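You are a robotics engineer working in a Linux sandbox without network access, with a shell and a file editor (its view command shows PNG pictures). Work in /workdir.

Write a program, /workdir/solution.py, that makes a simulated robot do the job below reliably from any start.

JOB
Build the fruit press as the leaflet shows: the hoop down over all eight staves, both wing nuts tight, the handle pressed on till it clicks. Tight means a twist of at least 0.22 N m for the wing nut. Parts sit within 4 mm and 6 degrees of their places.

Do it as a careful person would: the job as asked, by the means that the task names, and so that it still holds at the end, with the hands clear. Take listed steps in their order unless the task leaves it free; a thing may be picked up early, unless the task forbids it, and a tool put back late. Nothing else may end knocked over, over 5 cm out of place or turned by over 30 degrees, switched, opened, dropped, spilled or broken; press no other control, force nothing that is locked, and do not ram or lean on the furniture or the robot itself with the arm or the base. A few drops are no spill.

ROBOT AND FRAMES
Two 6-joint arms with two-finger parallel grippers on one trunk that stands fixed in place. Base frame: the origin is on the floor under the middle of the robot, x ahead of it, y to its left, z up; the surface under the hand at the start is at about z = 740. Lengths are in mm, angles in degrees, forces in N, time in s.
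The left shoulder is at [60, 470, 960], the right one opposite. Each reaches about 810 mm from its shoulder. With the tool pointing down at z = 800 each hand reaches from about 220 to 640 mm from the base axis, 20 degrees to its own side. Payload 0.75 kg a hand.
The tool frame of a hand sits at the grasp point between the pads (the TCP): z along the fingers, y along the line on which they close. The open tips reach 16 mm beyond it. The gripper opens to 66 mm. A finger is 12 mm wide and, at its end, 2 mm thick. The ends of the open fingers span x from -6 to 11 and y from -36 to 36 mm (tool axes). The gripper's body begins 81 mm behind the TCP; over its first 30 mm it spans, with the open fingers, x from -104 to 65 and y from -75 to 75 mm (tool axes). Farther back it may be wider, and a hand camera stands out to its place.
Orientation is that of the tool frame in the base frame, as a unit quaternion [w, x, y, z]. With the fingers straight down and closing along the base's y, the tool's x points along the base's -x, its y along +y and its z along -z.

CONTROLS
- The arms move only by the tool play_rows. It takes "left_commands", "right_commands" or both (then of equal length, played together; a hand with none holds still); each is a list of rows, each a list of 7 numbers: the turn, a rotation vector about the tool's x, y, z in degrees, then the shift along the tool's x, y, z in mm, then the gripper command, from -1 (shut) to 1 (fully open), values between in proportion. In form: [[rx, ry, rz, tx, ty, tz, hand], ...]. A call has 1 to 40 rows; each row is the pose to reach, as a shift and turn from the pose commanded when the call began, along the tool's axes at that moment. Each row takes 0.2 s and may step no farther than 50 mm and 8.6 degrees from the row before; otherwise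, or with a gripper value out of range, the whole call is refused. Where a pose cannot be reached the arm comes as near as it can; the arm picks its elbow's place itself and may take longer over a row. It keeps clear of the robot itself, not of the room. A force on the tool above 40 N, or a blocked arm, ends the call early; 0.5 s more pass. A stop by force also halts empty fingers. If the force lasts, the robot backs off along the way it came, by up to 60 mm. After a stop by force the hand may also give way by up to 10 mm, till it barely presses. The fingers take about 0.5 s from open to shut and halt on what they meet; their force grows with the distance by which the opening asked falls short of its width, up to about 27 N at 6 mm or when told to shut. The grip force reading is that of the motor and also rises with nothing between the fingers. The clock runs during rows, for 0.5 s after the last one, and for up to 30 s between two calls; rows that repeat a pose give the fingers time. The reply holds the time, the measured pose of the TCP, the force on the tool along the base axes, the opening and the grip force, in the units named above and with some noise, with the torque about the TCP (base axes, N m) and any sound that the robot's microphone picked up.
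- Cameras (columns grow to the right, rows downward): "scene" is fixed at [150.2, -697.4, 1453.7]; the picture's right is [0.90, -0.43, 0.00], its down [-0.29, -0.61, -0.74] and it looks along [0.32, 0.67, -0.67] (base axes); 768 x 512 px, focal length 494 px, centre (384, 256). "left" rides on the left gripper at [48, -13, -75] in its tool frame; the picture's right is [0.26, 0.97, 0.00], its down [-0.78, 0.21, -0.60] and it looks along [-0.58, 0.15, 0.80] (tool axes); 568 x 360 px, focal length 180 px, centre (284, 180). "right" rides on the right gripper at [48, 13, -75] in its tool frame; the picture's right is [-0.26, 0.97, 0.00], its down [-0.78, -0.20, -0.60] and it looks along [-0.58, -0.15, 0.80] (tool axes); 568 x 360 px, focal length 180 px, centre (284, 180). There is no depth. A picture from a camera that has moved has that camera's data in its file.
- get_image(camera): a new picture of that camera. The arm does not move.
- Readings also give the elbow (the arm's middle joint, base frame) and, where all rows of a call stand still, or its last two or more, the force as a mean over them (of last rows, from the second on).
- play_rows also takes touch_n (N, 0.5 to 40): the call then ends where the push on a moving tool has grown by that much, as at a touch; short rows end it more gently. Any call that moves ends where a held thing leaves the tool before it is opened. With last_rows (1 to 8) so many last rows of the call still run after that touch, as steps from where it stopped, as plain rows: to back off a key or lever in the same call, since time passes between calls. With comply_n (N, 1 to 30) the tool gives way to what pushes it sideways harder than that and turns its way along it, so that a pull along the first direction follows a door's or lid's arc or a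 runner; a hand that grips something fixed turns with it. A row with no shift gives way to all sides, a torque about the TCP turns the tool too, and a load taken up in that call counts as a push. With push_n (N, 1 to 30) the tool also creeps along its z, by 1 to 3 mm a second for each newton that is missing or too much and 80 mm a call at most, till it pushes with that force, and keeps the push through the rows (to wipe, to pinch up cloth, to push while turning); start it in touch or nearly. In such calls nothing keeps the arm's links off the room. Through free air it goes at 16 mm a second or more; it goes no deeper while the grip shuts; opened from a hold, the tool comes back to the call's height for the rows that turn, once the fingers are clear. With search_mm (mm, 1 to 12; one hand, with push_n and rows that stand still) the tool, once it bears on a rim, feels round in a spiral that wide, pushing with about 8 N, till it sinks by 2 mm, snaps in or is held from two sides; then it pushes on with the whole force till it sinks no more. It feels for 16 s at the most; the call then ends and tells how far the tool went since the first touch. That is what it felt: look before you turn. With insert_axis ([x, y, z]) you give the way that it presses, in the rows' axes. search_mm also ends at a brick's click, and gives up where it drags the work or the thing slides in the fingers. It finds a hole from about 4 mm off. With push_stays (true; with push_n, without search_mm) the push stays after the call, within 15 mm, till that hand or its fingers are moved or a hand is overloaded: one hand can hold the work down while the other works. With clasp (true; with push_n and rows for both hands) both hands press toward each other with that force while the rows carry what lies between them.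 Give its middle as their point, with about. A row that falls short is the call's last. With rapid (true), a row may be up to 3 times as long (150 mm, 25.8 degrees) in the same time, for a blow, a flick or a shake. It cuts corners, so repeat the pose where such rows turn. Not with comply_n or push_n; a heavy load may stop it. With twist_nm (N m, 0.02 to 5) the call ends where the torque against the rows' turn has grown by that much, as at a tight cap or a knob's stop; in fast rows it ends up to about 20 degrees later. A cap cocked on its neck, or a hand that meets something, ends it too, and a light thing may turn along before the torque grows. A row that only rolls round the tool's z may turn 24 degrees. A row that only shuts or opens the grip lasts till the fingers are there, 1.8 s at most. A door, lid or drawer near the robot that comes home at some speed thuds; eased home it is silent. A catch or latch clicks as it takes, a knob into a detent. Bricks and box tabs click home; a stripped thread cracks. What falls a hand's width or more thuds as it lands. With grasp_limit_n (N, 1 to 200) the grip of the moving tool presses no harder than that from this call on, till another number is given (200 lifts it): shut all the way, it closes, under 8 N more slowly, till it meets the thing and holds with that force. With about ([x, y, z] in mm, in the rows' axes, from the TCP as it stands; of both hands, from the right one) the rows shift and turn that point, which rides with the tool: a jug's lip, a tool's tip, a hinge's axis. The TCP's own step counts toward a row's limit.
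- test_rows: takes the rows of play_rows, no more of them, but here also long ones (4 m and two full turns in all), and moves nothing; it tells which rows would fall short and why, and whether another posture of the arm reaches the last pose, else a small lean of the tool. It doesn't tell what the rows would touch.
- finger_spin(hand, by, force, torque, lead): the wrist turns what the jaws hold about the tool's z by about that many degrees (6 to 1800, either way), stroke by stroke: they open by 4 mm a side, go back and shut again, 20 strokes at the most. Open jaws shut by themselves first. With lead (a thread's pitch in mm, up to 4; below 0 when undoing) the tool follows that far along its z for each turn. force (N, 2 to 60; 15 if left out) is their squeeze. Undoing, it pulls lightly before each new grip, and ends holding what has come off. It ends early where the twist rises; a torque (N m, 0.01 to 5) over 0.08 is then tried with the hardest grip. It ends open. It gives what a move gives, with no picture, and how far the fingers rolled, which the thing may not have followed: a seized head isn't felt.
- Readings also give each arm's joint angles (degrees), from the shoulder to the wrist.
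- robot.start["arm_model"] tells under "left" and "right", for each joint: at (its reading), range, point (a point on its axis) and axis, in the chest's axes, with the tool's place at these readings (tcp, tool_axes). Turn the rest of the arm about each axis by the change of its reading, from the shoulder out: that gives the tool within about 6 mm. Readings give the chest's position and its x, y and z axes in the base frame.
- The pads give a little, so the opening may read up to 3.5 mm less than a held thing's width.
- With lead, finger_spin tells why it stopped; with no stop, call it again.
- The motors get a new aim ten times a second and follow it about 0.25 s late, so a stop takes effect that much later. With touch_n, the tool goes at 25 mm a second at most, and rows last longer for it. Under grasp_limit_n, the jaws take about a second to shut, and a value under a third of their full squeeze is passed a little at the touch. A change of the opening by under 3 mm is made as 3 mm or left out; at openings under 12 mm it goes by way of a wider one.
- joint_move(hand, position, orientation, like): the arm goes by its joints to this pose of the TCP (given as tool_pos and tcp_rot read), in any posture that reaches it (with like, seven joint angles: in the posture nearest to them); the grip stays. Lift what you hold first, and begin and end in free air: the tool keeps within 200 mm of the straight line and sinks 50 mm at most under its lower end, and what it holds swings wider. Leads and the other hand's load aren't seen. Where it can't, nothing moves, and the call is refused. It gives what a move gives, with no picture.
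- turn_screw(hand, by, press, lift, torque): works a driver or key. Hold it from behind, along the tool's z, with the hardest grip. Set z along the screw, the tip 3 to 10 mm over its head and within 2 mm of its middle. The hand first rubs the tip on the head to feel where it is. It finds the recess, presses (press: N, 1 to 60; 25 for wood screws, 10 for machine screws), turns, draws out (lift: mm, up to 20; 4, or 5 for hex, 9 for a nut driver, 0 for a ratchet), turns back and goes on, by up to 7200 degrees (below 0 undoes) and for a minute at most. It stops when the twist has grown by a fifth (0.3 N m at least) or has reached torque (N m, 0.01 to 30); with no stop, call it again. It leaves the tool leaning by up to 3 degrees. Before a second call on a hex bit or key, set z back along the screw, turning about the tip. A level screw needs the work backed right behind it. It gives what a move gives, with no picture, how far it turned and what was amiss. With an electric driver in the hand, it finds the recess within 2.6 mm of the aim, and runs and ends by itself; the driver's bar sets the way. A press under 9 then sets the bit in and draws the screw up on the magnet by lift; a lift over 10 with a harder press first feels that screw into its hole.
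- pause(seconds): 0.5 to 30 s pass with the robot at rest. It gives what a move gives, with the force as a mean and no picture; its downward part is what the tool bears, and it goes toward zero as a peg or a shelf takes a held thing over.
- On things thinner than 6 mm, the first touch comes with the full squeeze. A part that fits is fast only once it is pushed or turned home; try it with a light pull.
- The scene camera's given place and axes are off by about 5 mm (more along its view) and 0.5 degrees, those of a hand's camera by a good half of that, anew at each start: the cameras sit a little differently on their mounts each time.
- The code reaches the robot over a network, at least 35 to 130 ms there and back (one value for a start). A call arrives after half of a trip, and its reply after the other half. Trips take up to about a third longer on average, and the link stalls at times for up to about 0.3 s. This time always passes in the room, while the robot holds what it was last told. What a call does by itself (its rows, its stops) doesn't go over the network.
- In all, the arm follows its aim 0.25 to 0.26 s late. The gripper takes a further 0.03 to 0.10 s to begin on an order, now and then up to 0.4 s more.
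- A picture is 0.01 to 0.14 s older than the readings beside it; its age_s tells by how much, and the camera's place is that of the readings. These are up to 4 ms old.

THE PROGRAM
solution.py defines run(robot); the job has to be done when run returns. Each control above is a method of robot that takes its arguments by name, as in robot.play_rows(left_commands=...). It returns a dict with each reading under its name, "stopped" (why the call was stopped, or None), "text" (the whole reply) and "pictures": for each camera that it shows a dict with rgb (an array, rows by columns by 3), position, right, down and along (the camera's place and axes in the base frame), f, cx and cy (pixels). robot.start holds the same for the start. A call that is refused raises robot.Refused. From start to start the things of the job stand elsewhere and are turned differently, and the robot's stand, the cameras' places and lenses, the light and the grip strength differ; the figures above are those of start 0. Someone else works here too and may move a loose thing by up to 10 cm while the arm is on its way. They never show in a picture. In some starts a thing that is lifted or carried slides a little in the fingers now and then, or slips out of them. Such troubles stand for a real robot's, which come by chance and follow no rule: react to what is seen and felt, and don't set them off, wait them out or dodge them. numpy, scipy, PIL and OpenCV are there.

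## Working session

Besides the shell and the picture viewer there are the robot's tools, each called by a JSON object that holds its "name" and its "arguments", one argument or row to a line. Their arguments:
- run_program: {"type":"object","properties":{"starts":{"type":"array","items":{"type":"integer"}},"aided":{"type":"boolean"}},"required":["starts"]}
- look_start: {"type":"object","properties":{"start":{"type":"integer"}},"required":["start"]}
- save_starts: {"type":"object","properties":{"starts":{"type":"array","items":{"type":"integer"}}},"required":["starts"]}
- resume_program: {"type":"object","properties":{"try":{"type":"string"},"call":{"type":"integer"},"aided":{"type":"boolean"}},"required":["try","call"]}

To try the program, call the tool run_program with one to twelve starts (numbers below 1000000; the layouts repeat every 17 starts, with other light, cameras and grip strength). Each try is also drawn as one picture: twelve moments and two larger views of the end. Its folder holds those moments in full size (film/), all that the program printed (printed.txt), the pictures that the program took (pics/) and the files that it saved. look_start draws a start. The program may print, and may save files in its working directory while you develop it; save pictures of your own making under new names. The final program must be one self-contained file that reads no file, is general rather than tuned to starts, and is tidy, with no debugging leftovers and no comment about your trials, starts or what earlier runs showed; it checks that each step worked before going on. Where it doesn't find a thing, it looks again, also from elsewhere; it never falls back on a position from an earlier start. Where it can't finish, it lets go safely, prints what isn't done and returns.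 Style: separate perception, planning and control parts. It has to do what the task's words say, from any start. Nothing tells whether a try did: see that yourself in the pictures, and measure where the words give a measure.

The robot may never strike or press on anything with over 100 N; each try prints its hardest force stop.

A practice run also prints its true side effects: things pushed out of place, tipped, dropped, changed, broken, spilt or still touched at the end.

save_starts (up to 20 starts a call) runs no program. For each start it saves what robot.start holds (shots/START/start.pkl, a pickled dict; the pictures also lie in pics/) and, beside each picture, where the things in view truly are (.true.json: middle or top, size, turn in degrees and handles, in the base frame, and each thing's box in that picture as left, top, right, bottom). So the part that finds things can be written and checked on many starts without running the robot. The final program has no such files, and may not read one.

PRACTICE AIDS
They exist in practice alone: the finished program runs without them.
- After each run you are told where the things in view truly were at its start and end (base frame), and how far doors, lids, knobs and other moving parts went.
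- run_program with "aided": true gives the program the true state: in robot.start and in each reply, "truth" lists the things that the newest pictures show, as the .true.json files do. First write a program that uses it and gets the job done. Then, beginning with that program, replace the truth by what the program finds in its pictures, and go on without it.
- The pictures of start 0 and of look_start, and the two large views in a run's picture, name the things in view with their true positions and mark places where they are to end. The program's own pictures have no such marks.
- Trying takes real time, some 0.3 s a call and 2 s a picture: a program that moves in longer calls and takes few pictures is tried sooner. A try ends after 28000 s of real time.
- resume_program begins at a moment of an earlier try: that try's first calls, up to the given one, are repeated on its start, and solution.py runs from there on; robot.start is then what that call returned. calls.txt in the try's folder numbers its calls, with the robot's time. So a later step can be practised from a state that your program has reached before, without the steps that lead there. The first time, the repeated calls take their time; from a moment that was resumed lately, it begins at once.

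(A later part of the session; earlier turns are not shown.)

```bash
cd /workdir; cat src/f_plan.py
```

```text
# =============================================================================
# Planning: clearances, grasps, routes, and where to draw the foot
# =============================================================================

TRAVEL_MARGIN, STOP_COST = 22.0, 5.0
STATION = (360.0, 0.0, 90.0)
STAND = np.array([(x, y, z) for x in (150, 185) for y in range(-600, 601, 15) for z in (745, 765, 785)], float)


def cloud_of(things):
    return np.vstack([STAND] + [apply(thing.place, thing.shape.cloud) for thing in things])


def arm_clearance(hand, joints, solid, cloud, limit):
    forearm = elbow_of(hand, joints) @ rot_y(joints[2] - CRANK)
    return min(solid.clearance(forward(hand, joints), cloud, limit), FOREARM_SOLID.clearance(forearm, cloud, limit))


def posture_cost(hand, tools):
    """How awkward the worst of these poses is for the arm; infinite if one is out of reach."""
    reach = max(stretch(hand, tool) for tool in tools)
    if reach > FULL_REACH - 3:
        return np.inf
    joints = np.array([inverse(hand, tool) for tool in tools])
    if not all(allowed(row + way * 1.5) for row in joints for way in (-1, 1)):
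        return np.inf
    strains = [(reach - 555) / 25, (reach - 578) / 5, (40 - joints[:, 4].min()) / 12,
               (np.abs(joints[:, 5]).max() - 130) / 30, np.abs(joints[:, 3]).max() / 70, (joints[:, 1].max() - 62) / 3,
               angle_between(tools[0][:3, 2], -UP) / 60]
    return (np.maximum(strains, 0) ** 2).sum()


class Berth:
    """A pose in which a thing may be left, on a base or on the table.  The base guides it from the height of entry."""

    def __init__(self, base, local, entry=0.0, cost=0.0):
        self.base, self.local, self.entry, self.cost = base, local, entry, cost
        self.lift = max(30.0, entry + 20)

    @property
    def place(self):
        return self.base.place @ self.local if self.base else self.local

    def holds(self, thing):
        return thing.seat is self.base and norm(apply(self.place, thing.shape.centre) - thing.centre) < 12


def berths(kind, base, local, entry=0.0, cost=0.0):
    return [Berth(base, local @ same, entry, cost) for same in kind.symmetry]


def pockets(foot):
    return [berths(KINDS["stave"], foot, rot_z(-90) @ same @ shift(0, POCKET_RADIUS, FLOOR_Z), WALL_TOP - FLOOR_Z)
            for same in turns(8)]


def slots(rack):
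    return [berths(KINDS["stave"], rack, shift(x, y, 11.5), 14.5) for x, y in RACK_SLOTS]


def all_holds(kind, wanted=None):
    """The cost of each hand's use of each wanted grasp."""
    return {(hand, grasp): grasp.cost for hand in HANDS for grasp in filter(wanted, kind.grasps)}


def nearest_hand(point):
    return min(HANDS, key=lambda hand: norm(point - SHOULDER[hand]))


class Stance:
    """The hand at a berth, to take or leave a thing there: whether it fits, and how wide it may open."""

    def __init__(self, hand, grasp, berth, taking):
        self.hand, self.grasp, self.berth, self.place = hand, grasp, berth, berth.place
        self.tilt, self.cost, self.opening = UPRIGHT if taking or grasp.tilt is None else grasp.tilt, np.inf, None
        if self.tilt is not UPRIGHT and (berth.base or self.place[2, 2] < 0.99):
            return
        self.tool = self.place @ self.tilt @ grasp.tool
        if self.tool[2, 2] < -0.4 and stretch(hand, self.tool) < FULL_REACH:
            self.tools = [self.tool, shift(z=berth.lift) @ self.tool, self.tool @ shift(z=-25), self.tool @ shift(z=-55)]
            self.cost = berth.cost + posture_cost(hand, self.tools)

    def check(self, around, own):
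        """Adds the cost of tight room, among the things around and at the part itself."""
        whole = np.vstack([around, apply(self.place @ self.tilt, own)])
        joints = [inverse(self.hand, tool) for tool in self.tools]
        shut = gripper_solid(self.hand, round(self.grasp.width))
        carried = arm_clearance(self.hand, joints[1], shut, around, 8)
        best = np.inf
        for spare in (24, 16, 10, 7):
            opening = min(round(self.grasp.width) + spare, 66)
            solid = gripper_solid(self.hand, opening)
            room = min([carried] + [arm_clearance(self.hand, joints[k], solid, whole, 8) for k in (0, 2, 3)])
            cost = ((8 - room) / 3) ** 2 if room > 1.0 else np.inf
            if cost < best:
                best, self.opening = cost, opening
            if room >= 8 or carried <= 1.0:
                break
        self.cost += best
        return self


def cheapest(stances, around, own, bound=np.inf):
    """The cheapest of the stances that the hand has room for; None if there is none under the bound."""
    best, patience = None, 6
    for stance in sorted(stances, key=lambda stance: stance.cost):
        patience -= best is not None
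        if stance.cost >= bound or patience < 0:
            break
        if stance.check(around, own).cost < bound:
            best, bound = stance, stance.cost
    return best


class Errand:
    """The ways to leave a thing at any of some berths: the best stance for each hand and grasp."""

    def __init__(self, kind, targets, around, holds):
        self.kind, self.around, self.ends = kind, around, []
        for (hand, grasp), cost in holds.items():
            end = cheapest([Stance(hand, grasp, berth, False) for berth in targets], around, kind.shape.cloud)
            if end:
                end.cost += cost
                self.ends.append(end)
        self.ends.sort(key=lambda end: end.cost)

    def transfer(self, origins):
        """The cost and the two stances of the best way from one of these berths."""
        best = np.inf, None, None
        for end in self.ends:
            start = cheapest([Stance(end.hand, end.grasp, berth, True) for berth in origins],
                             self.around, self.kind.shape.cloud, best[0] - end.cost)
            if start:
                best = start.cost + end.cost, start, end
        return best


def plan_transfer(thing, targets, stops, others, last_holds, holds, content):
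    """The first transfer on the best way to one of the targets; it is the only one if that costs less than content.

    stops gives berths at which the thing may change hands or grasps, in groups that differ only by its symmetry.
    """
    here = inv(thing.seat.place) @ thing.place if thing.seat else thing.place
    around, origins = cloud_of(others), berths(thing.kind, thing.seat, here, thing.entry)
    errand = Errand(thing.kind, targets, around, last_holds)
    best = errand.transfer(origins)
    for _ in range(2):
        if best[0] < content:
            break
        onward = [(group, errand.transfer(group)[0]) for group in stops()]
        errand = Errand(thing.kind, [Berth(berth.base, berth.local, berth.entry, cost + STOP_COST)
                                     for group, cost in onward if cost < best[0] for berth in group], around, holds)
        best, content = min(best, errand.transfer(origins), key=lambda way: way[0]), 3 * content
    return best


def sweep(first, second, step=1.5):
    count = int(np.abs((second - first) * (1, 1, 1, 0.6, 0.6, 0.4)).max() / step) + 1
    return [first + (second - first) * (k + 1) / count for k in range(count)]


def postures_near(hand, joints, count):
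    """Postures by which an arm may get away from this one: none, the plain ones, or so many chance ones."""
    if count != 1:
        return joints + np.random.default_rng(0).normal((0, -12, 5, 0, 0, 0), (8, 10, 15, 12, 15, 15), (count, 6))
    tool = forward(hand, joints)
    moves = [shift(z=50) @ tool, shift(z=100) @ tool, tool @ shift(z=-70)]
    moves += [shift(*side[:2, 0] * 30, 20) @ tool for side in turns(8)]
    straight = [inverse(hand, moved) for moved in moves if reachable(hand, moved)]
    return straight + [np.clip(posture + (0, -angle, 0, 0, angle, 0), *(JOINT_RANGE + (1, -1)).T)
                       for posture in [joints] + straight[:3] for angle in (9, 18, 30)]


def plan_route(hand, start, goal, solid, cloud, widening):
    """Postures from start to goal that keep clear of the cloud, the more so the farther from the ends; or None."""
    ends = [(forward(hand, joints)[:3, 3], arm_clearance(hand, joints, solid, cloud, TRAVEL_MARGIN))
            for joints in (start, goal)]

    def clear(joints):
        point = forward(hand, joints)[:3, 3]
        margin = min([TRAVEL_MARGIN] + [room - 3 + widening * max(0, norm(point - end) - 25) for end, room in ends])
        return arm_clearance(hand, joints, solid, cloud, TRAVEL_MARGIN + 1) >= margin

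    @functools.cache
    def free(first, second):
        steps = sweep(nodes[first], nodes[second])
        return all(clear(joints) for joints in steps[len(steps) // 2::6] + steps)

    nodes = [start, goal]
    for count in (0, 1, 150):
        nodes += [joints for end in (start, goal) for joints in postures_near(hand, end, count)
                  if allowed(joints) and joints[2] > CRANK + 15 and clear(joints)]
        lengths = norm((np.array(nodes)[:, None] - nodes) * (1, 1, 1, 0.4, 0.4, 0.2), axis=-1) + 2
        for _ in range(400):
            before, route = dijkstra(lengths, indices=1, return_predecessors=True)[1], [0]
            while before[route[-1]] >= 0:
                route.append(before[route[-1]])
            shut = next((leg for leg in zip(route, route[1:]) if not free(*sorted(leg))), None)
            if len(route) == 1:
                break
            if not shut:
                return [nodes[k] for k in route[1:]]
            lengths[shut] = lengths[shut[::-1]] = 0
    return None


def handy_places(thing, hand, others, front, rest, keep_out=np.zeros((0, 2)), yaws=(0, 35, -35, 70, -70)):
    """Free places on the table from which a hand can take a thing with ease, each as a group of berths."""
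    spots = np.array([(x, y) for x in range(290, 561, 15) for y in range(-555, 511, 15)], float)
    size = norm((apply(rest, thing.shape.vertices) - apply(rest, thing.shape.centre))[:, :2], axis=1).max()
    room = distance_map(np.vstack([cloud_of(others)[:, :2], keep_out]))[cells_of(spots)] - size
    reach = norm(spots - SHOULDER[hand][:2], axis=1)
    cost = ((np.maximum(70 - room, 0) / 20) ** 2 + (np.maximum(np.abs(reach - 420) - 70, 0) / 35) ** 2
            + norm(spots - thing.centre[:2], axis=1) / 300 + (np.maximum(np.abs(spots[:, 1]) - 450, 0) / 70) ** 2)
    cost[(room < 20) | (reach > 600) | (spots[:, 0] - size < max(front + 25, 255))] = np.inf
    groups = []
    for _ in range(7):
        spot, least = spots[cost.argmin()], cost.min()
        for yaw in (yaws[:1] if len(thing.kind.symmetry) > 4 else yaws) if np.isfinite(least) else ():
            place = on_table(*spot, heading(spot - SHOULDER[hand][:2]) - 90 + yaw) @ rest
            place = shift(*(spot - apply(place, thing.shape.centre)[:2])) @ place
            groups.append(berths(thing.kind, None, place, 0, least + (wrap(yaw, 180) / 35) ** 2))
        cost[norm(spots - spot, axis=1) < 70] = np.inf
    return groups


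def pinch_spots(points, centre):
    """Where the fingertips may close on points that are given in the tool's axes: spot, width and cost, best first."""
    x, z = (np.unique(np.round(points[:, ::2] / 4), axis=0) * 4).T[..., None]

    def span(wide, deep):
        inside = (np.abs(points[:, 0] - x) < wide) & (points[:, 2] < z + deep)
        return np.array([np.where(inside, points[:, 1], 1e4).min(1), np.where(inside, points[:, 1], -1e4).max(1)])

    low, high = span(5, 0)
    wedge = np.abs(span(8, 4) - span(3, -4)).sum(0)
    spots = np.c_[x, (low + high) / 2, z]
    costs = (wedge / 6) ** 2 + (norm(spots - centre, axis=1) / 25) ** 2 + ((high - low - 15) / 20) ** 2
    return [(spots[k], high[k] - low[k], costs[k]) for k in costs.argsort() if costs[k] < 20 and 8 < (high - low)[k] < 50]


def rough_grasps(hand, thing):
    """Pinches from the side of a shoulder on whatever part of a thing comes between the pads."""
    cloud = apply(thing.place, thing.shape.cloud)
    for yaw, lean, roll in itertools.product((0, 20, -20), (0, 15, 30, 35, 40, 45, 50, 55), range(0, 360, 20)):
        axes = (rot_z(yaw) @ outward(hand, thing.centre, lean, roll))[:3, :3]
        fitting = []
        for spot, width, cost in pinch_spots(cloud @ axes, thing.centre @ axes):
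            tool = pose(axes, axes @ (spot - FINGERTIP))
            if len(fitting) < 4 and stretch(hand, tool) < FULL_REACH - 3 and gripper_solid(
                    hand, round(width) + 12).clearance(tool, STAND, 8) > 3:
                fitting.append(Grasp("rough", inv(thing.place) @ tool, width, lean, cost + 8 * axes[2, 1] ** 2, rough=True))
        yield from fitting


def plan_fetch(thing, others, front):
    """The two stances by which the nearer hand gets a thing that none of its proper grasps reaches to a handy place."""
    hand, around, own = nearest_hand(thing.centre), cloud_of(others), thing.shape.cloud
    starts = [Stance(hand, grasp, Berth(None, thing.place, 0, grasp.cost), True) for grasp in rough_grasps(hand, thing)]
    places = [group[0] for group in handy_places(thing, hand, others, front, thing.rest, yaws=range(0, 360, 20))]
    start = cheapest(starts, around, own)
    return start, start and cheapest([Stance(hand, start.grasp, berth, False) for berth in places], around, own)


def parked(hand):
    return outward(hand, (235, -SENSE[hand] * 440, 1090))


def overlooking(point, target, roll=0.0):
    """The tool at a point, turned so that the target lies in the clear part of its camera's picture."""
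    sight = np.asarray(target, float) - point
    lean = min(angle_between(sight, -UP) - 18, 35)
    return shift(*point) @ rot_z(heading(sight)) @ rot_y(-lean) @ POINTING_DOWN @ rot_z(roll)


def survey_poses(hand):
    """Poses high over the table from which a hand's camera sees all of its half and the middle."""
    mirror = np.array([1, -SENSE[hand], 1])
    return [overlooking(point * mirror, (*target, TABLE_Z + 30) * mirror, roll) for point, target, roll in (
        ((300, 430, 1060), (450, 430), 0), ((420, 330, 1050), (660, 330), 0), ((480, 270, 1050), (500, -40), 25),
        ((300, 330, 1060), (480, 0), 0), ((330, 110, 1050), (520, -60), -30), ((290, 20, 1000), (500, -40), 20))]


def lookouts(hand, spot, cloud):
    """Poses from which a hand's camera sees a spot from near by, each from another side."""
    for side in (0, 55, -55):
        frame = shift(*spot) @ rot_z(heading(SHOULDER[hand] - spot) + side)
        for distance, height in sorted(itertools.product((70, 130, 200, 280), (130, 190, 260, 330)), key=norm):
            tool = overlooking(apply(frame, (distance, 0, height)), spot)
            if tool[0, 3] > 220 and posture_cost(hand, [tool]) < 5 and arm_clearance(
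                    hand, inverse(hand, tool), gripper_solid(hand, 66), cloud, 40) > 30:
                yield tool
                break


def plain_pose(view, load, held, goal, solid, others, front):
    """A pose, at or near a goal, in which the hand's camera sees its load before a ground of another colour."""
    hand, cloud = view.hand, cloud_of(others)
    patch = view.covered([(load.shape, view.tool @ held)], 8) > view.hidden
    floor = np.array(list(itertools.product(np.arange(front - 300, front, 8), range(-700, 700, 8), [TABLE_Z])))
    points = np.vstack([floor] + [apply(thing.place, thing.shape.cloud) for thing in others])
    weights = np.concatenate([np.full(len(floor), 3.0)] + [
        np.full(len(thing.shape.cloud), 1.0 if thing.colour == load.colour else 0.1) for thing in others])
    ways = [(clutter(view, patch, goal, points, weights) - 0.05, goal)]
    for x, y in itertools.product(range(280, 600, 45), range(-450, 451, 45)):
        spot = np.array([x, y, goal[2, 3]])
        tool = shift(*spot) @ rot_z(heading(spot - SHOULDER[hand]) - heading(goal[:3, 3] - SHOULDER[hand])) @ pose(goal[:3, :3])
        detour = (norm(spot - view.tool[:3, 3]) + norm(spot - goal[:3, 3]) - norm((goal - view.tool)[:3, 3])) / 4000
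        if detour < ways[0][0] and posture_cost(hand, [tool]) < 8:
            ways.append((clutter(view, patch, tool, points, weights) + detour, tool))
    return next(tool for _, tool in sorted(ways, key=lambda way: way[0])
                if tool is goal or arm_clearance(hand, inverse(hand, tool), solid, cloud, 30) > 25)


def pressing_stance(handle):
    """The hand, and its pose on the handle, that sets the open fingertips on the middle line of the bar."""
    ways = []
    for grasp, same in itertools.product(pinch("bar", (0, 0, 16), 0, 0, 0, range(-30, 31, 2)), turns(2)):
        tips = apply(same @ grasp.tool, FINGERS[1].vertices * (1, 0, 1))
        local = shift(*(0, 0, 16) - tips[tips[:, 2].argmin()]) @ same @ grasp.tool
        tools = [shift(z=height) @ handle.place @ local for height in (0, 25)]
        ways += [(abs(grasp.lean) / 4 + posture_cost(hand, tools), hand, local) for hand in HANDS]
    return min(ways, key=lambda way: way[0])[1:]


FOOTPRINT = np.array([(0, 0, 86), (100, 0, 20), (-100, 0, 20), (0, 102, 14), (0, -102, 14),
                      *[(x, y, 16) for x in (-70, 70) for y in (-70, 70)]], float)
GRID_CORNER, GRID_SIZE, GRID_STEP = np.array([100.0, -700.0]), (200, 350), 4.0


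def cells_of(points):
    cells = np.round((points[..., :2] - GRID_CORNER) / GRID_STEP).astype(int)
    return np.clip(cells[..., 0], 0, GRID_SIZE[0] - 1), np.clip(cells[..., 1], 0, GRID_SIZE[1] - 1)


def distance_map(points):
    """How far each spot of the table is from the nearest of the points, seen from above."""
    free = np.ones(GRID_SIZE, np.uint8)
    free[cells_of(points)] = 0
    return cv2.distanceTransform(free, cv2.DIST_L2, 5) * GRID_STEP


def planar(place):
    return np.array([place[0, 3], place[1, 3], heading(place[:2, 0])])


def spots_on_foot(states, local):
    """Where points of the foot lie for each of its states (x, y, yaw)."""
    spots = (states[..., :1] + 1j * states[..., 1:2]
             + np.exp(1j * np.radians(states[..., 2:])) * (local[:, 0] + 1j * local[:, 1]))
    return np.stack([spots.real, spots.imag], -1)


def foot_room(states, distances):
    return (distances[cells_of(spots_on_foot(states, FOOTPRINT))] - FOOTPRINT[:, 2]).min(-1)


def swept(states):
    """Points round all that the foot covers in these states, with some room to spare."""
    edge = np.vstack([circle(radius + 8, 0, 24)[:, :2] + (x, y) for x, y, radius in FOOTPRINT] + [(0, 0)])
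    return spots_on_foot(np.array(states), edge).reshape(-1, 2)


def softly(excess):
    return np.where(excess < 1.5, excess ** 2, 3 * excess - 2.25)


def station_cost(states, stave_hand, front):
    """How badly the foot stands for the work: both posts have to be in reach from straight above."""
    overhang = np.maximum(front + 26 - spots_on_foot(states, FOOTPRINT[-4:])[..., 0].min(-1), 0)
    posts = spots_on_foot(states, np.array([(POST_X, 0), (-POST_X, 0)]))
    post_reach = np.minimum(*[norm(posts - SHOULDER[hand][:2], axis=-1) for hand in HANDS])
    cost = softly(np.maximum(post_reach - 520, 0) / 12).sum(-1) + (np.maximum(355 - states[..., 0], 0) / 8) ** 2
    for hand in HANDS:
        cost += softly(np.maximum(norm(states[..., :2] - SHOULDER[hand][:2], axis=-1) - 555, 0) / 25)
    toward = SHOULDER[stave_hand][:2] - states[..., :2]
    askew = wrap(np.degrees(np.arctan2(toward[..., 1], toward[..., 0])) - states[..., 2], 180)
    return cost + (np.maximum(np.abs(askew) - 10, 0) / 25) ** 2 + (overhang / 3) ** 2


def drawn(states, angles, ways, count):
    """The foot's states, 10 mm apart, as its rim is pinched at these angles and drawn these ways."""
    path = [states + 0.0 * np.stack([angles + ways] * 3, -1)]
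    for _ in range(count):
        radial = np.radians(path[-1][..., 2] + angles)
        spin = 10 * np.sin(np.radians(ways) - radial) * RIM_RADIUS / (RIM_RADIUS ** 2 + 100.0 ** 2)
        path.append(path[-1] + np.stack([10 * np.cos(np.radians(ways)) + spin * RIM_RADIUS * np.sin(radial),
                                         10 * np.sin(np.radians(ways)) - spin * RIM_RADIUS * np.cos(radial),
                                         np.degrees(spin)], -1))
    return np.stack(path, -2)


def best_rim_stance(foot, hand, angle, around):
    """The best pinch on the foot's rim at this angle; one that is skew to the rim slips more easily."""
    stances = []
    for skew, yaw in itertools.product((0, 7, 14, 21), (90, -90)):
        for grasp in pinch("rim", (0, 0, 0), yaw, 6, 5, range(-30, 31, 10), (skew / 6) ** 2, best=0):
            grasp.tool = rot_z(angle) @ shift(RIM_RADIUS, 0, RIM_TOP - 4) @ rot_y(skew) @ grasp.tool
            stances.append(Stance(hand, grasp, Berth(None, foot.place, 0, grasp.cost), True))
    return cheapest(stances, around, foot.shape.cloud)


def has_room(stance, place, around, margin):
    tool = place @ stance.grasp.tool
    return reachable(stance.hand, shift(z=40) @ tool) and reachable(stance.hand, tool) and arm_clearance(
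        stance.hand, inverse(stance.hand, tool), gripper_solid(stance.hand, stance.opening), around, 20) > margin


def too_soft(hand, paths, angles, ways):
    """Where a pull runs too far across the line to the shoulder: an arm is soft that way, the more so far out."""
    radial = np.radians(paths[..., 2] + angles[..., None])
    offsets = paths[..., 0] + 1j * paths[..., 1] + RIM_RADIUS * np.exp(1j * radial) - complex(*SHOULDER[hand][:2])
    across = np.abs(np.sin(np.angle(offsets) - np.radians(ways)[:, None]))
    return np.maximum.accumulate(across > (410 / np.abs(offsets)) ** 2, -1)


def plan_draw(foot, fixed, loose, stave_hand, front, vain):
    """The best next pull on the foot: its stance, the states on the way, and the things that lie in it; or None.

    Pinches like the vain ones are left out.
    """
    angles, ways = np.arange(0, 360, 10.0), np.arange(0, 360, 4.0)
    fixed = cloud_of(fixed)
    paths = drawn(planar(foot.place), angles[:, None], ways, 30)
    cost = station_cost(paths, stave_hand, front)
    cost[(cost > cost[0, 0, 0] - 1.5) | (np.arange(31) < 2)] = np.inf
    cost += 0.03 * np.arange(31)
    room = foot_room(paths, distance_map(fixed))
    cost[np.minimum.accumulate(room, -1) < min(25, room[0, 0, 0] - 2)] = np.inf
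    touched = {}
    for thing in loose:
        room = foot_room(paths, distance_map(apply(thing.place, thing.shape.cloud)))
        touched[thing] = np.minimum.accumulate(room, -1) < min(22, room[0, 0, 0] - 2)
        cost += touched[thing] * {"nut": 0.3, "disc": 0.3}.get(thing.name, 4.0)
    cost = np.array([np.where(too_soft(hand, paths, angles[:, None], ways), np.inf, cost) for hand in HANDS])
    for stance in vain:
        cost[HANDS.index(stance.hand), np.abs(wrap(angles - heading(stance.grasp.tool[:2, 3]))) < 25] = np.inf
    stances = {}
    while np.isfinite(cost.min()):
        side, row, way, count = np.unravel_index(cost.argmin(), cost.shape)
        if (side, row) not in stances:
            stance = stances[side, row] = best_rim_stance(foot, HANDS[side], angles[row], fixed)
            cost[side, row] += 0.6 * max(stance.cost - 5, 0) if stance else np.inf
            continue
        stance, path = stances[side, row], paths[row, way, :count + 1]
        cramped = [k for k, state in enumerate(path) if not has_room(stance, on_table(*state), fixed, 10)]
        if not cramped:
            return stance, path, [thing for thing in touched if touched[thing][row, way, count]]
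        cost[side, row, np.arange(way - 2, way + 3) % len(ways), cramped[0]:] = np.inf
    return None
```

```bash
cd /workdir; cat src/h_control.py src/j_job.py
```

```text
# =============================================================================
# Control: the arms, the grippers and the cameras
# =============================================================================

class Trouble(Exception):
    """A step did not go as it should."""


class Stopped(Trouble):
    """A move ended early."""


class Misplaced(Trouble):
    """A thing does not lie as the plan took it to."""


class Unfinished(Exception):
    """The job cannot be carried on."""


class OutOfReach(Unfinished):
    """No hand can bring a thing where it should go."""


def tool_of(reply, hand):
    w, x, y, z = reply[hand + "_tcp_rot"]
    return pose(Rotation.from_quat([x, y, z, w]).as_matrix(), reply[hand + "_tool_pos"])


def true_tool(hand, joints, errors):
    """Where the tool is at these readings, given the errors of the joints, the stand and the tool."""
    return shift(*errors[6:9]) @ forward(hand, joints + errors[:6]) @ shift(*errors[9:])


def lag_of(joints, way):
    """How far the aims lead the joints by weight and friction when these move up (1) or down (-1)."""
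    load = 0.0025 * (1.2 * UPPER_ARM * math.sin(math.radians(joints[1] + CRANK))
                     + 0.7 * FOREARM * math.sin(math.radians(joints[1] + joints[2])))
    return np.array([0, -0.3 - load, -0.35, 0, -0.15, 0]) + way * np.array([0.12, 0.85 * max(load - 0.3, 0.1), 0.25, 0, 0, 0.1])


class Arm:
    """One arm.  Poses are true ones, as far as the errors of its readings are known."""

    def __init__(self, robot, hand):
        self.robot, self.hand = robot, hand
        self.errors, self.trim, self.way = np.zeros(12), np.zeros(6), np.zeros(6)
        self.read(robot.start)
        self.aim = self.wanted = self.joints
        self.opening, self.load, self.adrift, self.heard = 66.0, None, False, ""
        self.grasp = self.held = self.mount = self.given_mount = None

    @property
    def tool(self):
        return true_tool(self.hand, self.joints, self.errors)

    @property
    def solid(self):
        """The gripper with what it holds."""
        blocks = gripper_blocks(self.hand, self.gap if self.load else self.opening)
        return Solid(blocks + [(placed(self.held, block), 0.0) for block in (self.load.shape.boxes if self.load else ())])

    @property
    def rolled(self):
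        """The aim of the last joint, counted about the tool's z."""
        return SENSE[self.hand] * self.aim[5]

    @property
    def touching(self):
        return self.force[2] > 7.5

    @property
    def gave_way(self):
        """Whether the arm is far from its aim and yet does not strain toward it: the robot has dropped the aim."""
        lag = norm((forward(self.hand, self.aim - lag_of(self.aim, 0)) - forward(self.hand, self.joints))[:3, 3])
        return lag > 35 and norm(self.force) < 0.2 * (lag - 15)

    def joints_for(self, tool):
        return inverse(self.hand, shift(*-self.errors[6:9]) @ tool @ shift(*-self.errors[9:])) - self.errors[:6]

    def lead_for(self, force):
        """How far the aims have to lead the joints for the fingertips to push with this force."""
        return jacobian(self.hand, self.joints, FINGERTIP)[:3].T @ force / STIFFNESS

    def read(self, reply):
        self.reply, self.joints = reply, inverse(self.hand, tool_of(reply, self.hand))
        self.gap = max(reply[self.hand + "_finger_gap"], 0.0)
        self.force = np.array(reply[self.hand + "_contact_force"])
        self.torque = reply[self.hand + "_wrist_torque"][2]

    def call(self, name, **arguments):
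        try:
            self.read(getattr(self.robot, name)(**arguments))
        except self.robot.Refused as refusal:
            raise Trouble(f"{name} was refused: {refusal}") from refusal
        self.heard += str(self.reply.get("heard", ""))
        return self.reply

    def jump(self, joints):
        """Goes to a posture by the robot's own joint move, after which its aim is known exactly."""
        tool = forward(self.hand, joints)
        x, y, z, w = Rotation.from_matrix(tool[:3, :3]).as_quat().tolist()
        self.call("joint_move", hand=self.hand, position=tool[:3, 3].tolist(), orientation=[w, x, y, z],
                  like=list(self.reply[self.hand + "_joint angles"]))
        self.aim, self.wanted, self.trim, self.adrift = joints, self.joints, np.zeros(6), False

    def play(self, aims, **options):
        """Runs through the aims, one a row."""
        while aims:
            start, rows = inv(forward(self.hand, self.aim)), []
            for aim in aims[:40]:
                change = twist(start @ forward(self.hand, aim))
                if rows and norm(change[3:]) > 172:
                    break
                rows.append([*change[3:].tolist(), *change[:3].tolist(), self.opening / 33.0 - 1])
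            reply = self.call("play_rows", **{self.hand + "_commands": rows}, **options)
            self.aim, aims = aims[len(rows) - 1], aims[len(rows):]
            if reply["stopped"] or "out of reach" in reply["text"] or self.gave_way:
                self.aim, self.wanted, self.trim, self.adrift = self.joints, self.joints, np.zeros(6), True
                raise Stopped(reply["stopped"] or "the arm fell short of a pose")

    def follow(self, postures, stride=36.0, **options):
        """Runs through the postures on straight lines of the joints."""
        aims, last = [], self.aim
        for posture in np.clip(postures, *AIM_RANGE.T):
            for count in itertools.count(1):
                leg = [last + (posture - last) * k / count for k in range(count + 1)]
                tools = [forward(self.hand, joints) for joints in leg]
                steps = np.array([twist(inv(a) @ b) for a, b in zip(tools, tools[1:])])
                if norm(steps[:, :3], axis=1).max() < stride and norm(steps[:, 3:], axis=1).max() < 8.2:
                    break
            aims, last = aims + leg[1:], posture
        self.play(aims, **options)

    def glide(self, postures):
        """Runs through postures at speed."""
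        self.trim = 0.5 * self.trim
        legs = zip([self.joints] + postures, postures)
        self.follow([end + self.trim + lag_of(end, np.sign(end - start)) for start, end in legs])
        self.way = np.sign(postures[-1] - ([self.joints] + postures)[-2])
        self.wanted = postures[-1]
        self.trim += 0.4 * (self.wanted - self.joints)

    def step(self, target, gain=0.6, stride=12.0, **options):
        """Goes straight to a pose; the aim leads by the joints' friction and by what they have lagged so far."""
        start = true_tool(self.hand, self.wanted, self.errors)
        count = int(norm(target[:3, 3] - start[:3, 3]) / 25) + 1
        line = [self.joints_for(between(start, target, k / count)) for k in range(count + 1)]
        way = np.where(np.abs(line[-1] - self.joints) > 0.12, np.sign(line[-1] - self.joints), self.way)
        line = line if (way != self.way)[:3].any() and norm(target[:3, 3] - start[:3, 3]) > 6 else line[1:]
        self.follow([joints + self.trim + lag_of(joints, way) for joints in line], stride, **options)
        self.wanted, self.way = line[-1], way
        self.trim = np.clip(self.trim + gain * (self.wanted - self.joints), -MOST_TRIM, MOST_TRIM)

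    def haul(self, target, force):
        """Goes slowly to a pose against a force.  The aim must not lead too far, or the arm counts as blocked."""
        inward = unit((SHOULDER[self.hand] - target[:3, 3]) * (1, 1, 0))
        across = np.cross(UP, inward) * (force @ np.cross(UP, inward))
        self.wanted = self.joints_for(target)
        for share in np.linspace(0, 1, 11):
            aim = self.wanted + self.lead_for(force - share * across) + lag_of(self.wanted, np.array([0, 1, 0, 0, 0, 0]))
            if norm((forward(self.hand, aim) - forward(self.hand, self.joints))[:3, 3]) < MOST_LAG:
                break
        self.follow([aim], stride=5)

    def miss(self, target, points=(FINGERTIP,)):
        """How far the worst of some points of the tool is from its place."""
        return max(apply(self.tool, points) - apply(target, points), key=norm)

    def settle(self, target, points=(FINGERTIP,), across=1.0, upward=2.0, tries=5):
        """Steps to a pose till some points of the tool are as near to their places as asked, or it touches."""
        for _ in range(tries):
            self.step(target)
            miss = self.miss(target, points)
            if self.touching or norm(miss[:2]) < across and abs(miss[2]) < upward:
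                break
        if norm(miss) > 18:
            self.adrift = True
            raise Trouble("the hand does not get to its place")

    def probe(self, start, target):
        """Goes from one pose to another by small steps, or till it touches."""
        count = int(norm((target - start)[:3, 3]) / 3.6) + 1
        for k in range(count):
            self.step(between(start, target, (k + 1) / count), gain=0.5)
            if self.touching:
                break

    def ease(self):
        """Aims where the arm is, so that it neither creeps nor presses."""
        self.wanted, self.trim, self.way = self.joints, np.zeros(6), np.zeros(6)
        self.follow([self.joints + lag_of(self.joints, self.way)])

    def grip(self, opening, **options):
        self.opening = float(np.clip(opening, 0, 66))
        self.play([self.aim] * 2, **options)
        return self.gap

    def roll(self, angle, stride, **options):
        """Turns the last joint alone."""
        count = math.ceil(abs(angle - self.rolled) / stride)
        self.play([np.r_[self.aim[:5], last] for last in np.linspace(self.aim[5], SENSE[self.hand] * angle, count + 1)[1:]],
                  **options)
        self.wanted = np.r_[self.wanted[:5], self.aim[5]]

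    def lift(self, height):
        tool = self.tool
        for step in (8, 18):
            self.step(shift(z=step) @ tool, stride=6)
        self.settle(shift(z=height) @ tool, across=8, upward=5, tries=3)

    def lower(self, tool, depth, points):
        """Goes down from a pose till it is that much lower, or firmly meets something."""
        for height in np.linspace(0, -depth, int(depth / 3.6) + 2)[1:]:
            target = shift(z=height) @ tool
            self.step(target, gain=0.5)
            if self.force[2] > 13 or self.miss(target, points)[2] > 6:
                return
        if self.miss(target, points)[2] > 2:
            self.step(target, gain=0.5)

    def release(self, opening):
        """Opens the fingers and draws them straight back."""
        self.ease()
        self.grip(opening)
        self.load, tool = None, self.tool
        self.step(tool @ shift(z=-22))
        self.step(tool @ shift(z=-55), stride=30)

    def withdraw(self):
        """Gets a little clear of the work: upward with a load, backward without."""
        self.ease()
        for length in (40, 20):
            tool = shift(z=length) @ self.tool if self.load else self.tool @ shift(z=-length)
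            if reachable(self.hand, tool):
                self.step(tool)
                break
        self.regain()

    def regain(self):
        """After a stop the robot's aim is known only roughly; in free air this makes it exact again."""
        if self.adrift:
            self.jump(self.joints + lag_of(self.joints, 0))

    def look(self):
        reply = self.robot.get_image(camera=self.hand)
        picture, self.heard = reply["pictures"][self.hand], self.heard + str(reply.get("heard", ""))
        self.joints = inverse(self.hand, camera_of(picture) @ inv(self.given_mount))
        view = View(picture, self.tool @ self.mount, self.tool, self.gap)
        view.hand, view.joints = self.hand, self.joints
        return view

    def find_mount(self):
        """Finds where the camera truly sits, from the fingers in its first picture."""
        view, tool = View(self.robot.start["pictures"][self.hand]), tool_of(self.robot.start, self.hand)
        self.given_mount = inv(tool) @ view.camera
        fit = Fit([view], jaws_shape(self.gap), tool, spread(tool, (2.5, 2.5, 4), 0.3, view.camera),
                  blurs=(10, 7, 5, 3, 2, 1, 1))
        self.mount = inv(fit.place) @ view.camera
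        return fit.support


STIFFNESS = np.array([1.35, 3.5, 2.8, 0.6, 0.8, 0.3])
AIM_RANGE = np.array([[-70, 110], [-75, 69.7], [CRANK + 6, 170], [-130, 130], [5, 125.5], [-174, 174]])
MOST_LAG = 74.0
MOST_TRIM = np.array([1.2, 2.2, 2.2, 2.5, 2.0, 2.0])


# =============================================================================
# The job's steps
# =============================================================================

class Job:
    """The steps of the leaflet, after those that bring the work within reach."""

    def __init__(self, robot):
        self.hands, self.vain_pulls = Hands(robot), []
        self.steps = [(self.find_parts, "finding the parts"), (self.lay_out_nuts, "laying out the nuts"),
                      (self.draw_foot, "drawing the foot near"), (self.fit_disc, "the strainer disc"),
                      (self.fit_staves, "the staves"), (self.fit_hoop, "the hoop"), (self.fit_head, "the head"),
                      (self.fit_nuts, "the wing nuts"), (self.fit_handle, "the handle")]

    def one(self, name):
        return self.hands.all(name)[0]

    def run(self):
        try:
            while self.steps:
                self.persist(self.steps[0][0])
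                self.steps.pop(0)
            print("The press is built.")
        except Unfinished as reason:
            print(f"Stopped, because {reason}. Not done: {', '.join(name for _, name in self.steps)}.")
        for arm in self.hands.arms.values():
            try:
                if arm.load:
                    self.hands.let_go(arm)
                self.hands.park(arm)
            except Trouble as trouble:
                print(f"The {arm.hand} hand stays where it is: {trouble}.")

    def persist(self, step):
        for _ in range(4):
            try:
                return step()
            except Trouble as trouble:
                print(f"Trying again: {trouble}.")
                self.hands.recover()
        raise Unfinished("a step failed four times")

    def find_parts(self):
        hands, middle = self.hands, np.array([480.0, 0.0, TABLE_Z + 130])
        for arm in hands.arms.values():
            arm.find_mount()
            arm.jump(inverse(arm.hand, parked(arm.hand)))
        hands.things, views = [], hands.survey()
        for doubts in ({"shifts": 5.0, "turns": 3.0}, {}):
            foot = find(KINDS["foot"], views, [], **doubts)
            errors = foot and calibrate(views, foot)
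        if not errors:
            raise Trouble("the foot is not seen well enough")
        for hand in HANDS:
            hands.arms[hand].errors = errors[hand]
        hands.things, hands.front = [foot], table_front(views)
        for name in ("rack", "head", "hoop", "handle", "nut", "nut", "disc"):
            thing = find(KINDS[name], views, hands.things) or hands.search(KINDS[name], hands.things, middle, views)
            hands.things.append(thing)
            for slot in slots(thing) if name == "rack" else ():
                hands.things.append(Thing(KINDS["stave"], slot[0].place))
                hands.things[-1].put(slot[0].place, thing, slot[0].entry)
        for thing in hands.things:
            thing.doubt = 2.0 if thing.seat else 6.0

    def put_aside(self, thing, sides, path):
        """Stands a thing off the foot's path, where one of these hands can take it; tells whether that could be done."""
        hands = self.hands
        places = [berth for hand in sides for group in handy_places(
            thing, hand, hands.others(thing), hands.front, UPRIGHT, swept(path)) for berth in group]
        try:
            hands.bring(thing, places)
        except OutOfReach:
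            return False
        return True

    def lay_out_nuts(self):
        """Stands one nut up on either side, while things can still be handed across the middle of the table."""
        path = [(*spot, yaw) for y in (-60, 40) for yaw in (60, 90, 120)
                for spot in np.linspace(planar(self.one("foot").place)[:2], (STATION[0], y), 5)]
        for hand, nut in zip(HANDS, sorted(self.hands.all("nut"), key=lambda nut: -nut.centre[1])):
            self.put_aside(nut, [hand], path)

    def draw_foot(self):
        """Draws the foot to where both its posts can be reached from above."""
        hands, foot, rack = self.hands, self.one("foot"), self.one("rack")
        fixed = [rack, *hands.all("stave")]
        for _ in range(10):
            plan = plan_draw(foot, fixed, hands.others(foot, *fixed), nearest_hand(rack.centre), hands.front,
                             self.vain_pulls)
            if not plan:
                return
            stance, path, in_the_way = plan
            for thing in in_the_way:
                sides = [nearest_hand(thing.centre)] if thing.name == "nut" else HANDS
                if not self.put_aside(thing, sides, [*path, STATION]):
                    fixed.append(thing)
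            if not in_the_way:
                self.vain_pulls.append(stance)
                hands.draw(foot, stance, path)
                if norm(planar(foot.place) - path[0]) > 9:
                    self.vain_pulls.clear()

    def fit_disc(self):
        disc = self.one("disc")
        self.hands.bring(disc, berths(disc.kind, self.one("foot"), shift(z=FLOOR_Z), WALL_TOP - FLOOR_Z))

    def fit_staves(self):
        """Fills every other pocket first, the far ones before the near ones."""
        hands, foot = self.hands, self.one("foot")
        shoulder = SHOULDER[nearest_hand(self.one("rack").centre)]
        ring = pockets(foot)
        for k in sorted(range(8), key=lambda k: (k % 2, -norm(ring[k][0].place[:3, 3] - shoulder))):
            def effort(stave):
                holds = all_holds(stave.kind)
                cost = plan_transfer(stave, ring[k], list, hands.others(stave), holds, holds, np.inf)[0]
                return min(cost, 100) - norm(stave.centre - shoulder) / 40

            if not any(ring[k][0].holds(stave) for stave in hands.all("stave")):
                loose = [stave for stave in hands.all("stave") if stave.seat is not foot]
                hands.bring(min(loose, key=effort), ring[k])

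    def fit_hoop(self):
        foot = self.one("foot")
        self.hands.bring(self.one("hoop"), [Berth(foot, rot_z(22.5) @ same @ shift(z=HOOP_Z), 15) for same in turns(8)])

    def fit_head(self):
        """Holds the head so that the hand's camera sees both posts."""
        head = self.one("head")
        posts = berths(head.kind, self.one("foot"), shift(z=SHOULDER_Z - BAR_LOW), POST_TOP - SHOULDER_Z)
        self.hands.bring(head, posts, all_holds(head.kind, lambda grasp: grasp.name == "along" and 0 <= grasp.lean <= 30))

    def fit_nuts(self):
        hands, foot = self.hands, self.one("foot")
        upright = [grasp for grasp in KINDS["nut"].grasps if grasp.name == "tips" and abs(grasp.lean) <= 15]
        for x in (POST_X, -POST_X):
            post = [Berth(foot, shift(x, 0, POST_TOP - 5) @ same, 5) for same in turns(18)]
            hand = nearest_hand(post[0].place[:3, 3])
            nut = min(hands.all("nut"), key=lambda nut: (not post[0].holds(nut), nut.seat is foot,
                                                         norm(nut.centre - SHOULDER[hand])))
            if not post[0].holds(nut):
                hands.bring(nut, post, {(hand, grasp): abs(grasp.lean) / 2 for grasp in upright})
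            if not nut.fast:
                hands.travel(hands.arms[hand], outward(hand, nut.place[:3, 3] + 45 * UP, roll=-75))
                hands.screw(hands.arms[hand], nut, self.one("head"))

    def fit_handle(self):
        """Prefers to hold the handle with the camera over it; from underneath it is seen end on."""
        hands, handle, head = self.hands, self.one("handle"), self.one("head")
        if handle.seat is not head:
            for arm in hands.arms.values():
                arm.heard = ""
            holds = {hold: cost + max(hold[1].lean - 10, 0) for hold, cost in all_holds(handle.kind).items()}
            hands.bring(handle, berths(handle.kind, head, shift(z=PEG_TOP - 14), 14), holds)
        if not hands.clicked:
            hands.press(handle)


def run(robot):
    Job(robot).run()
```

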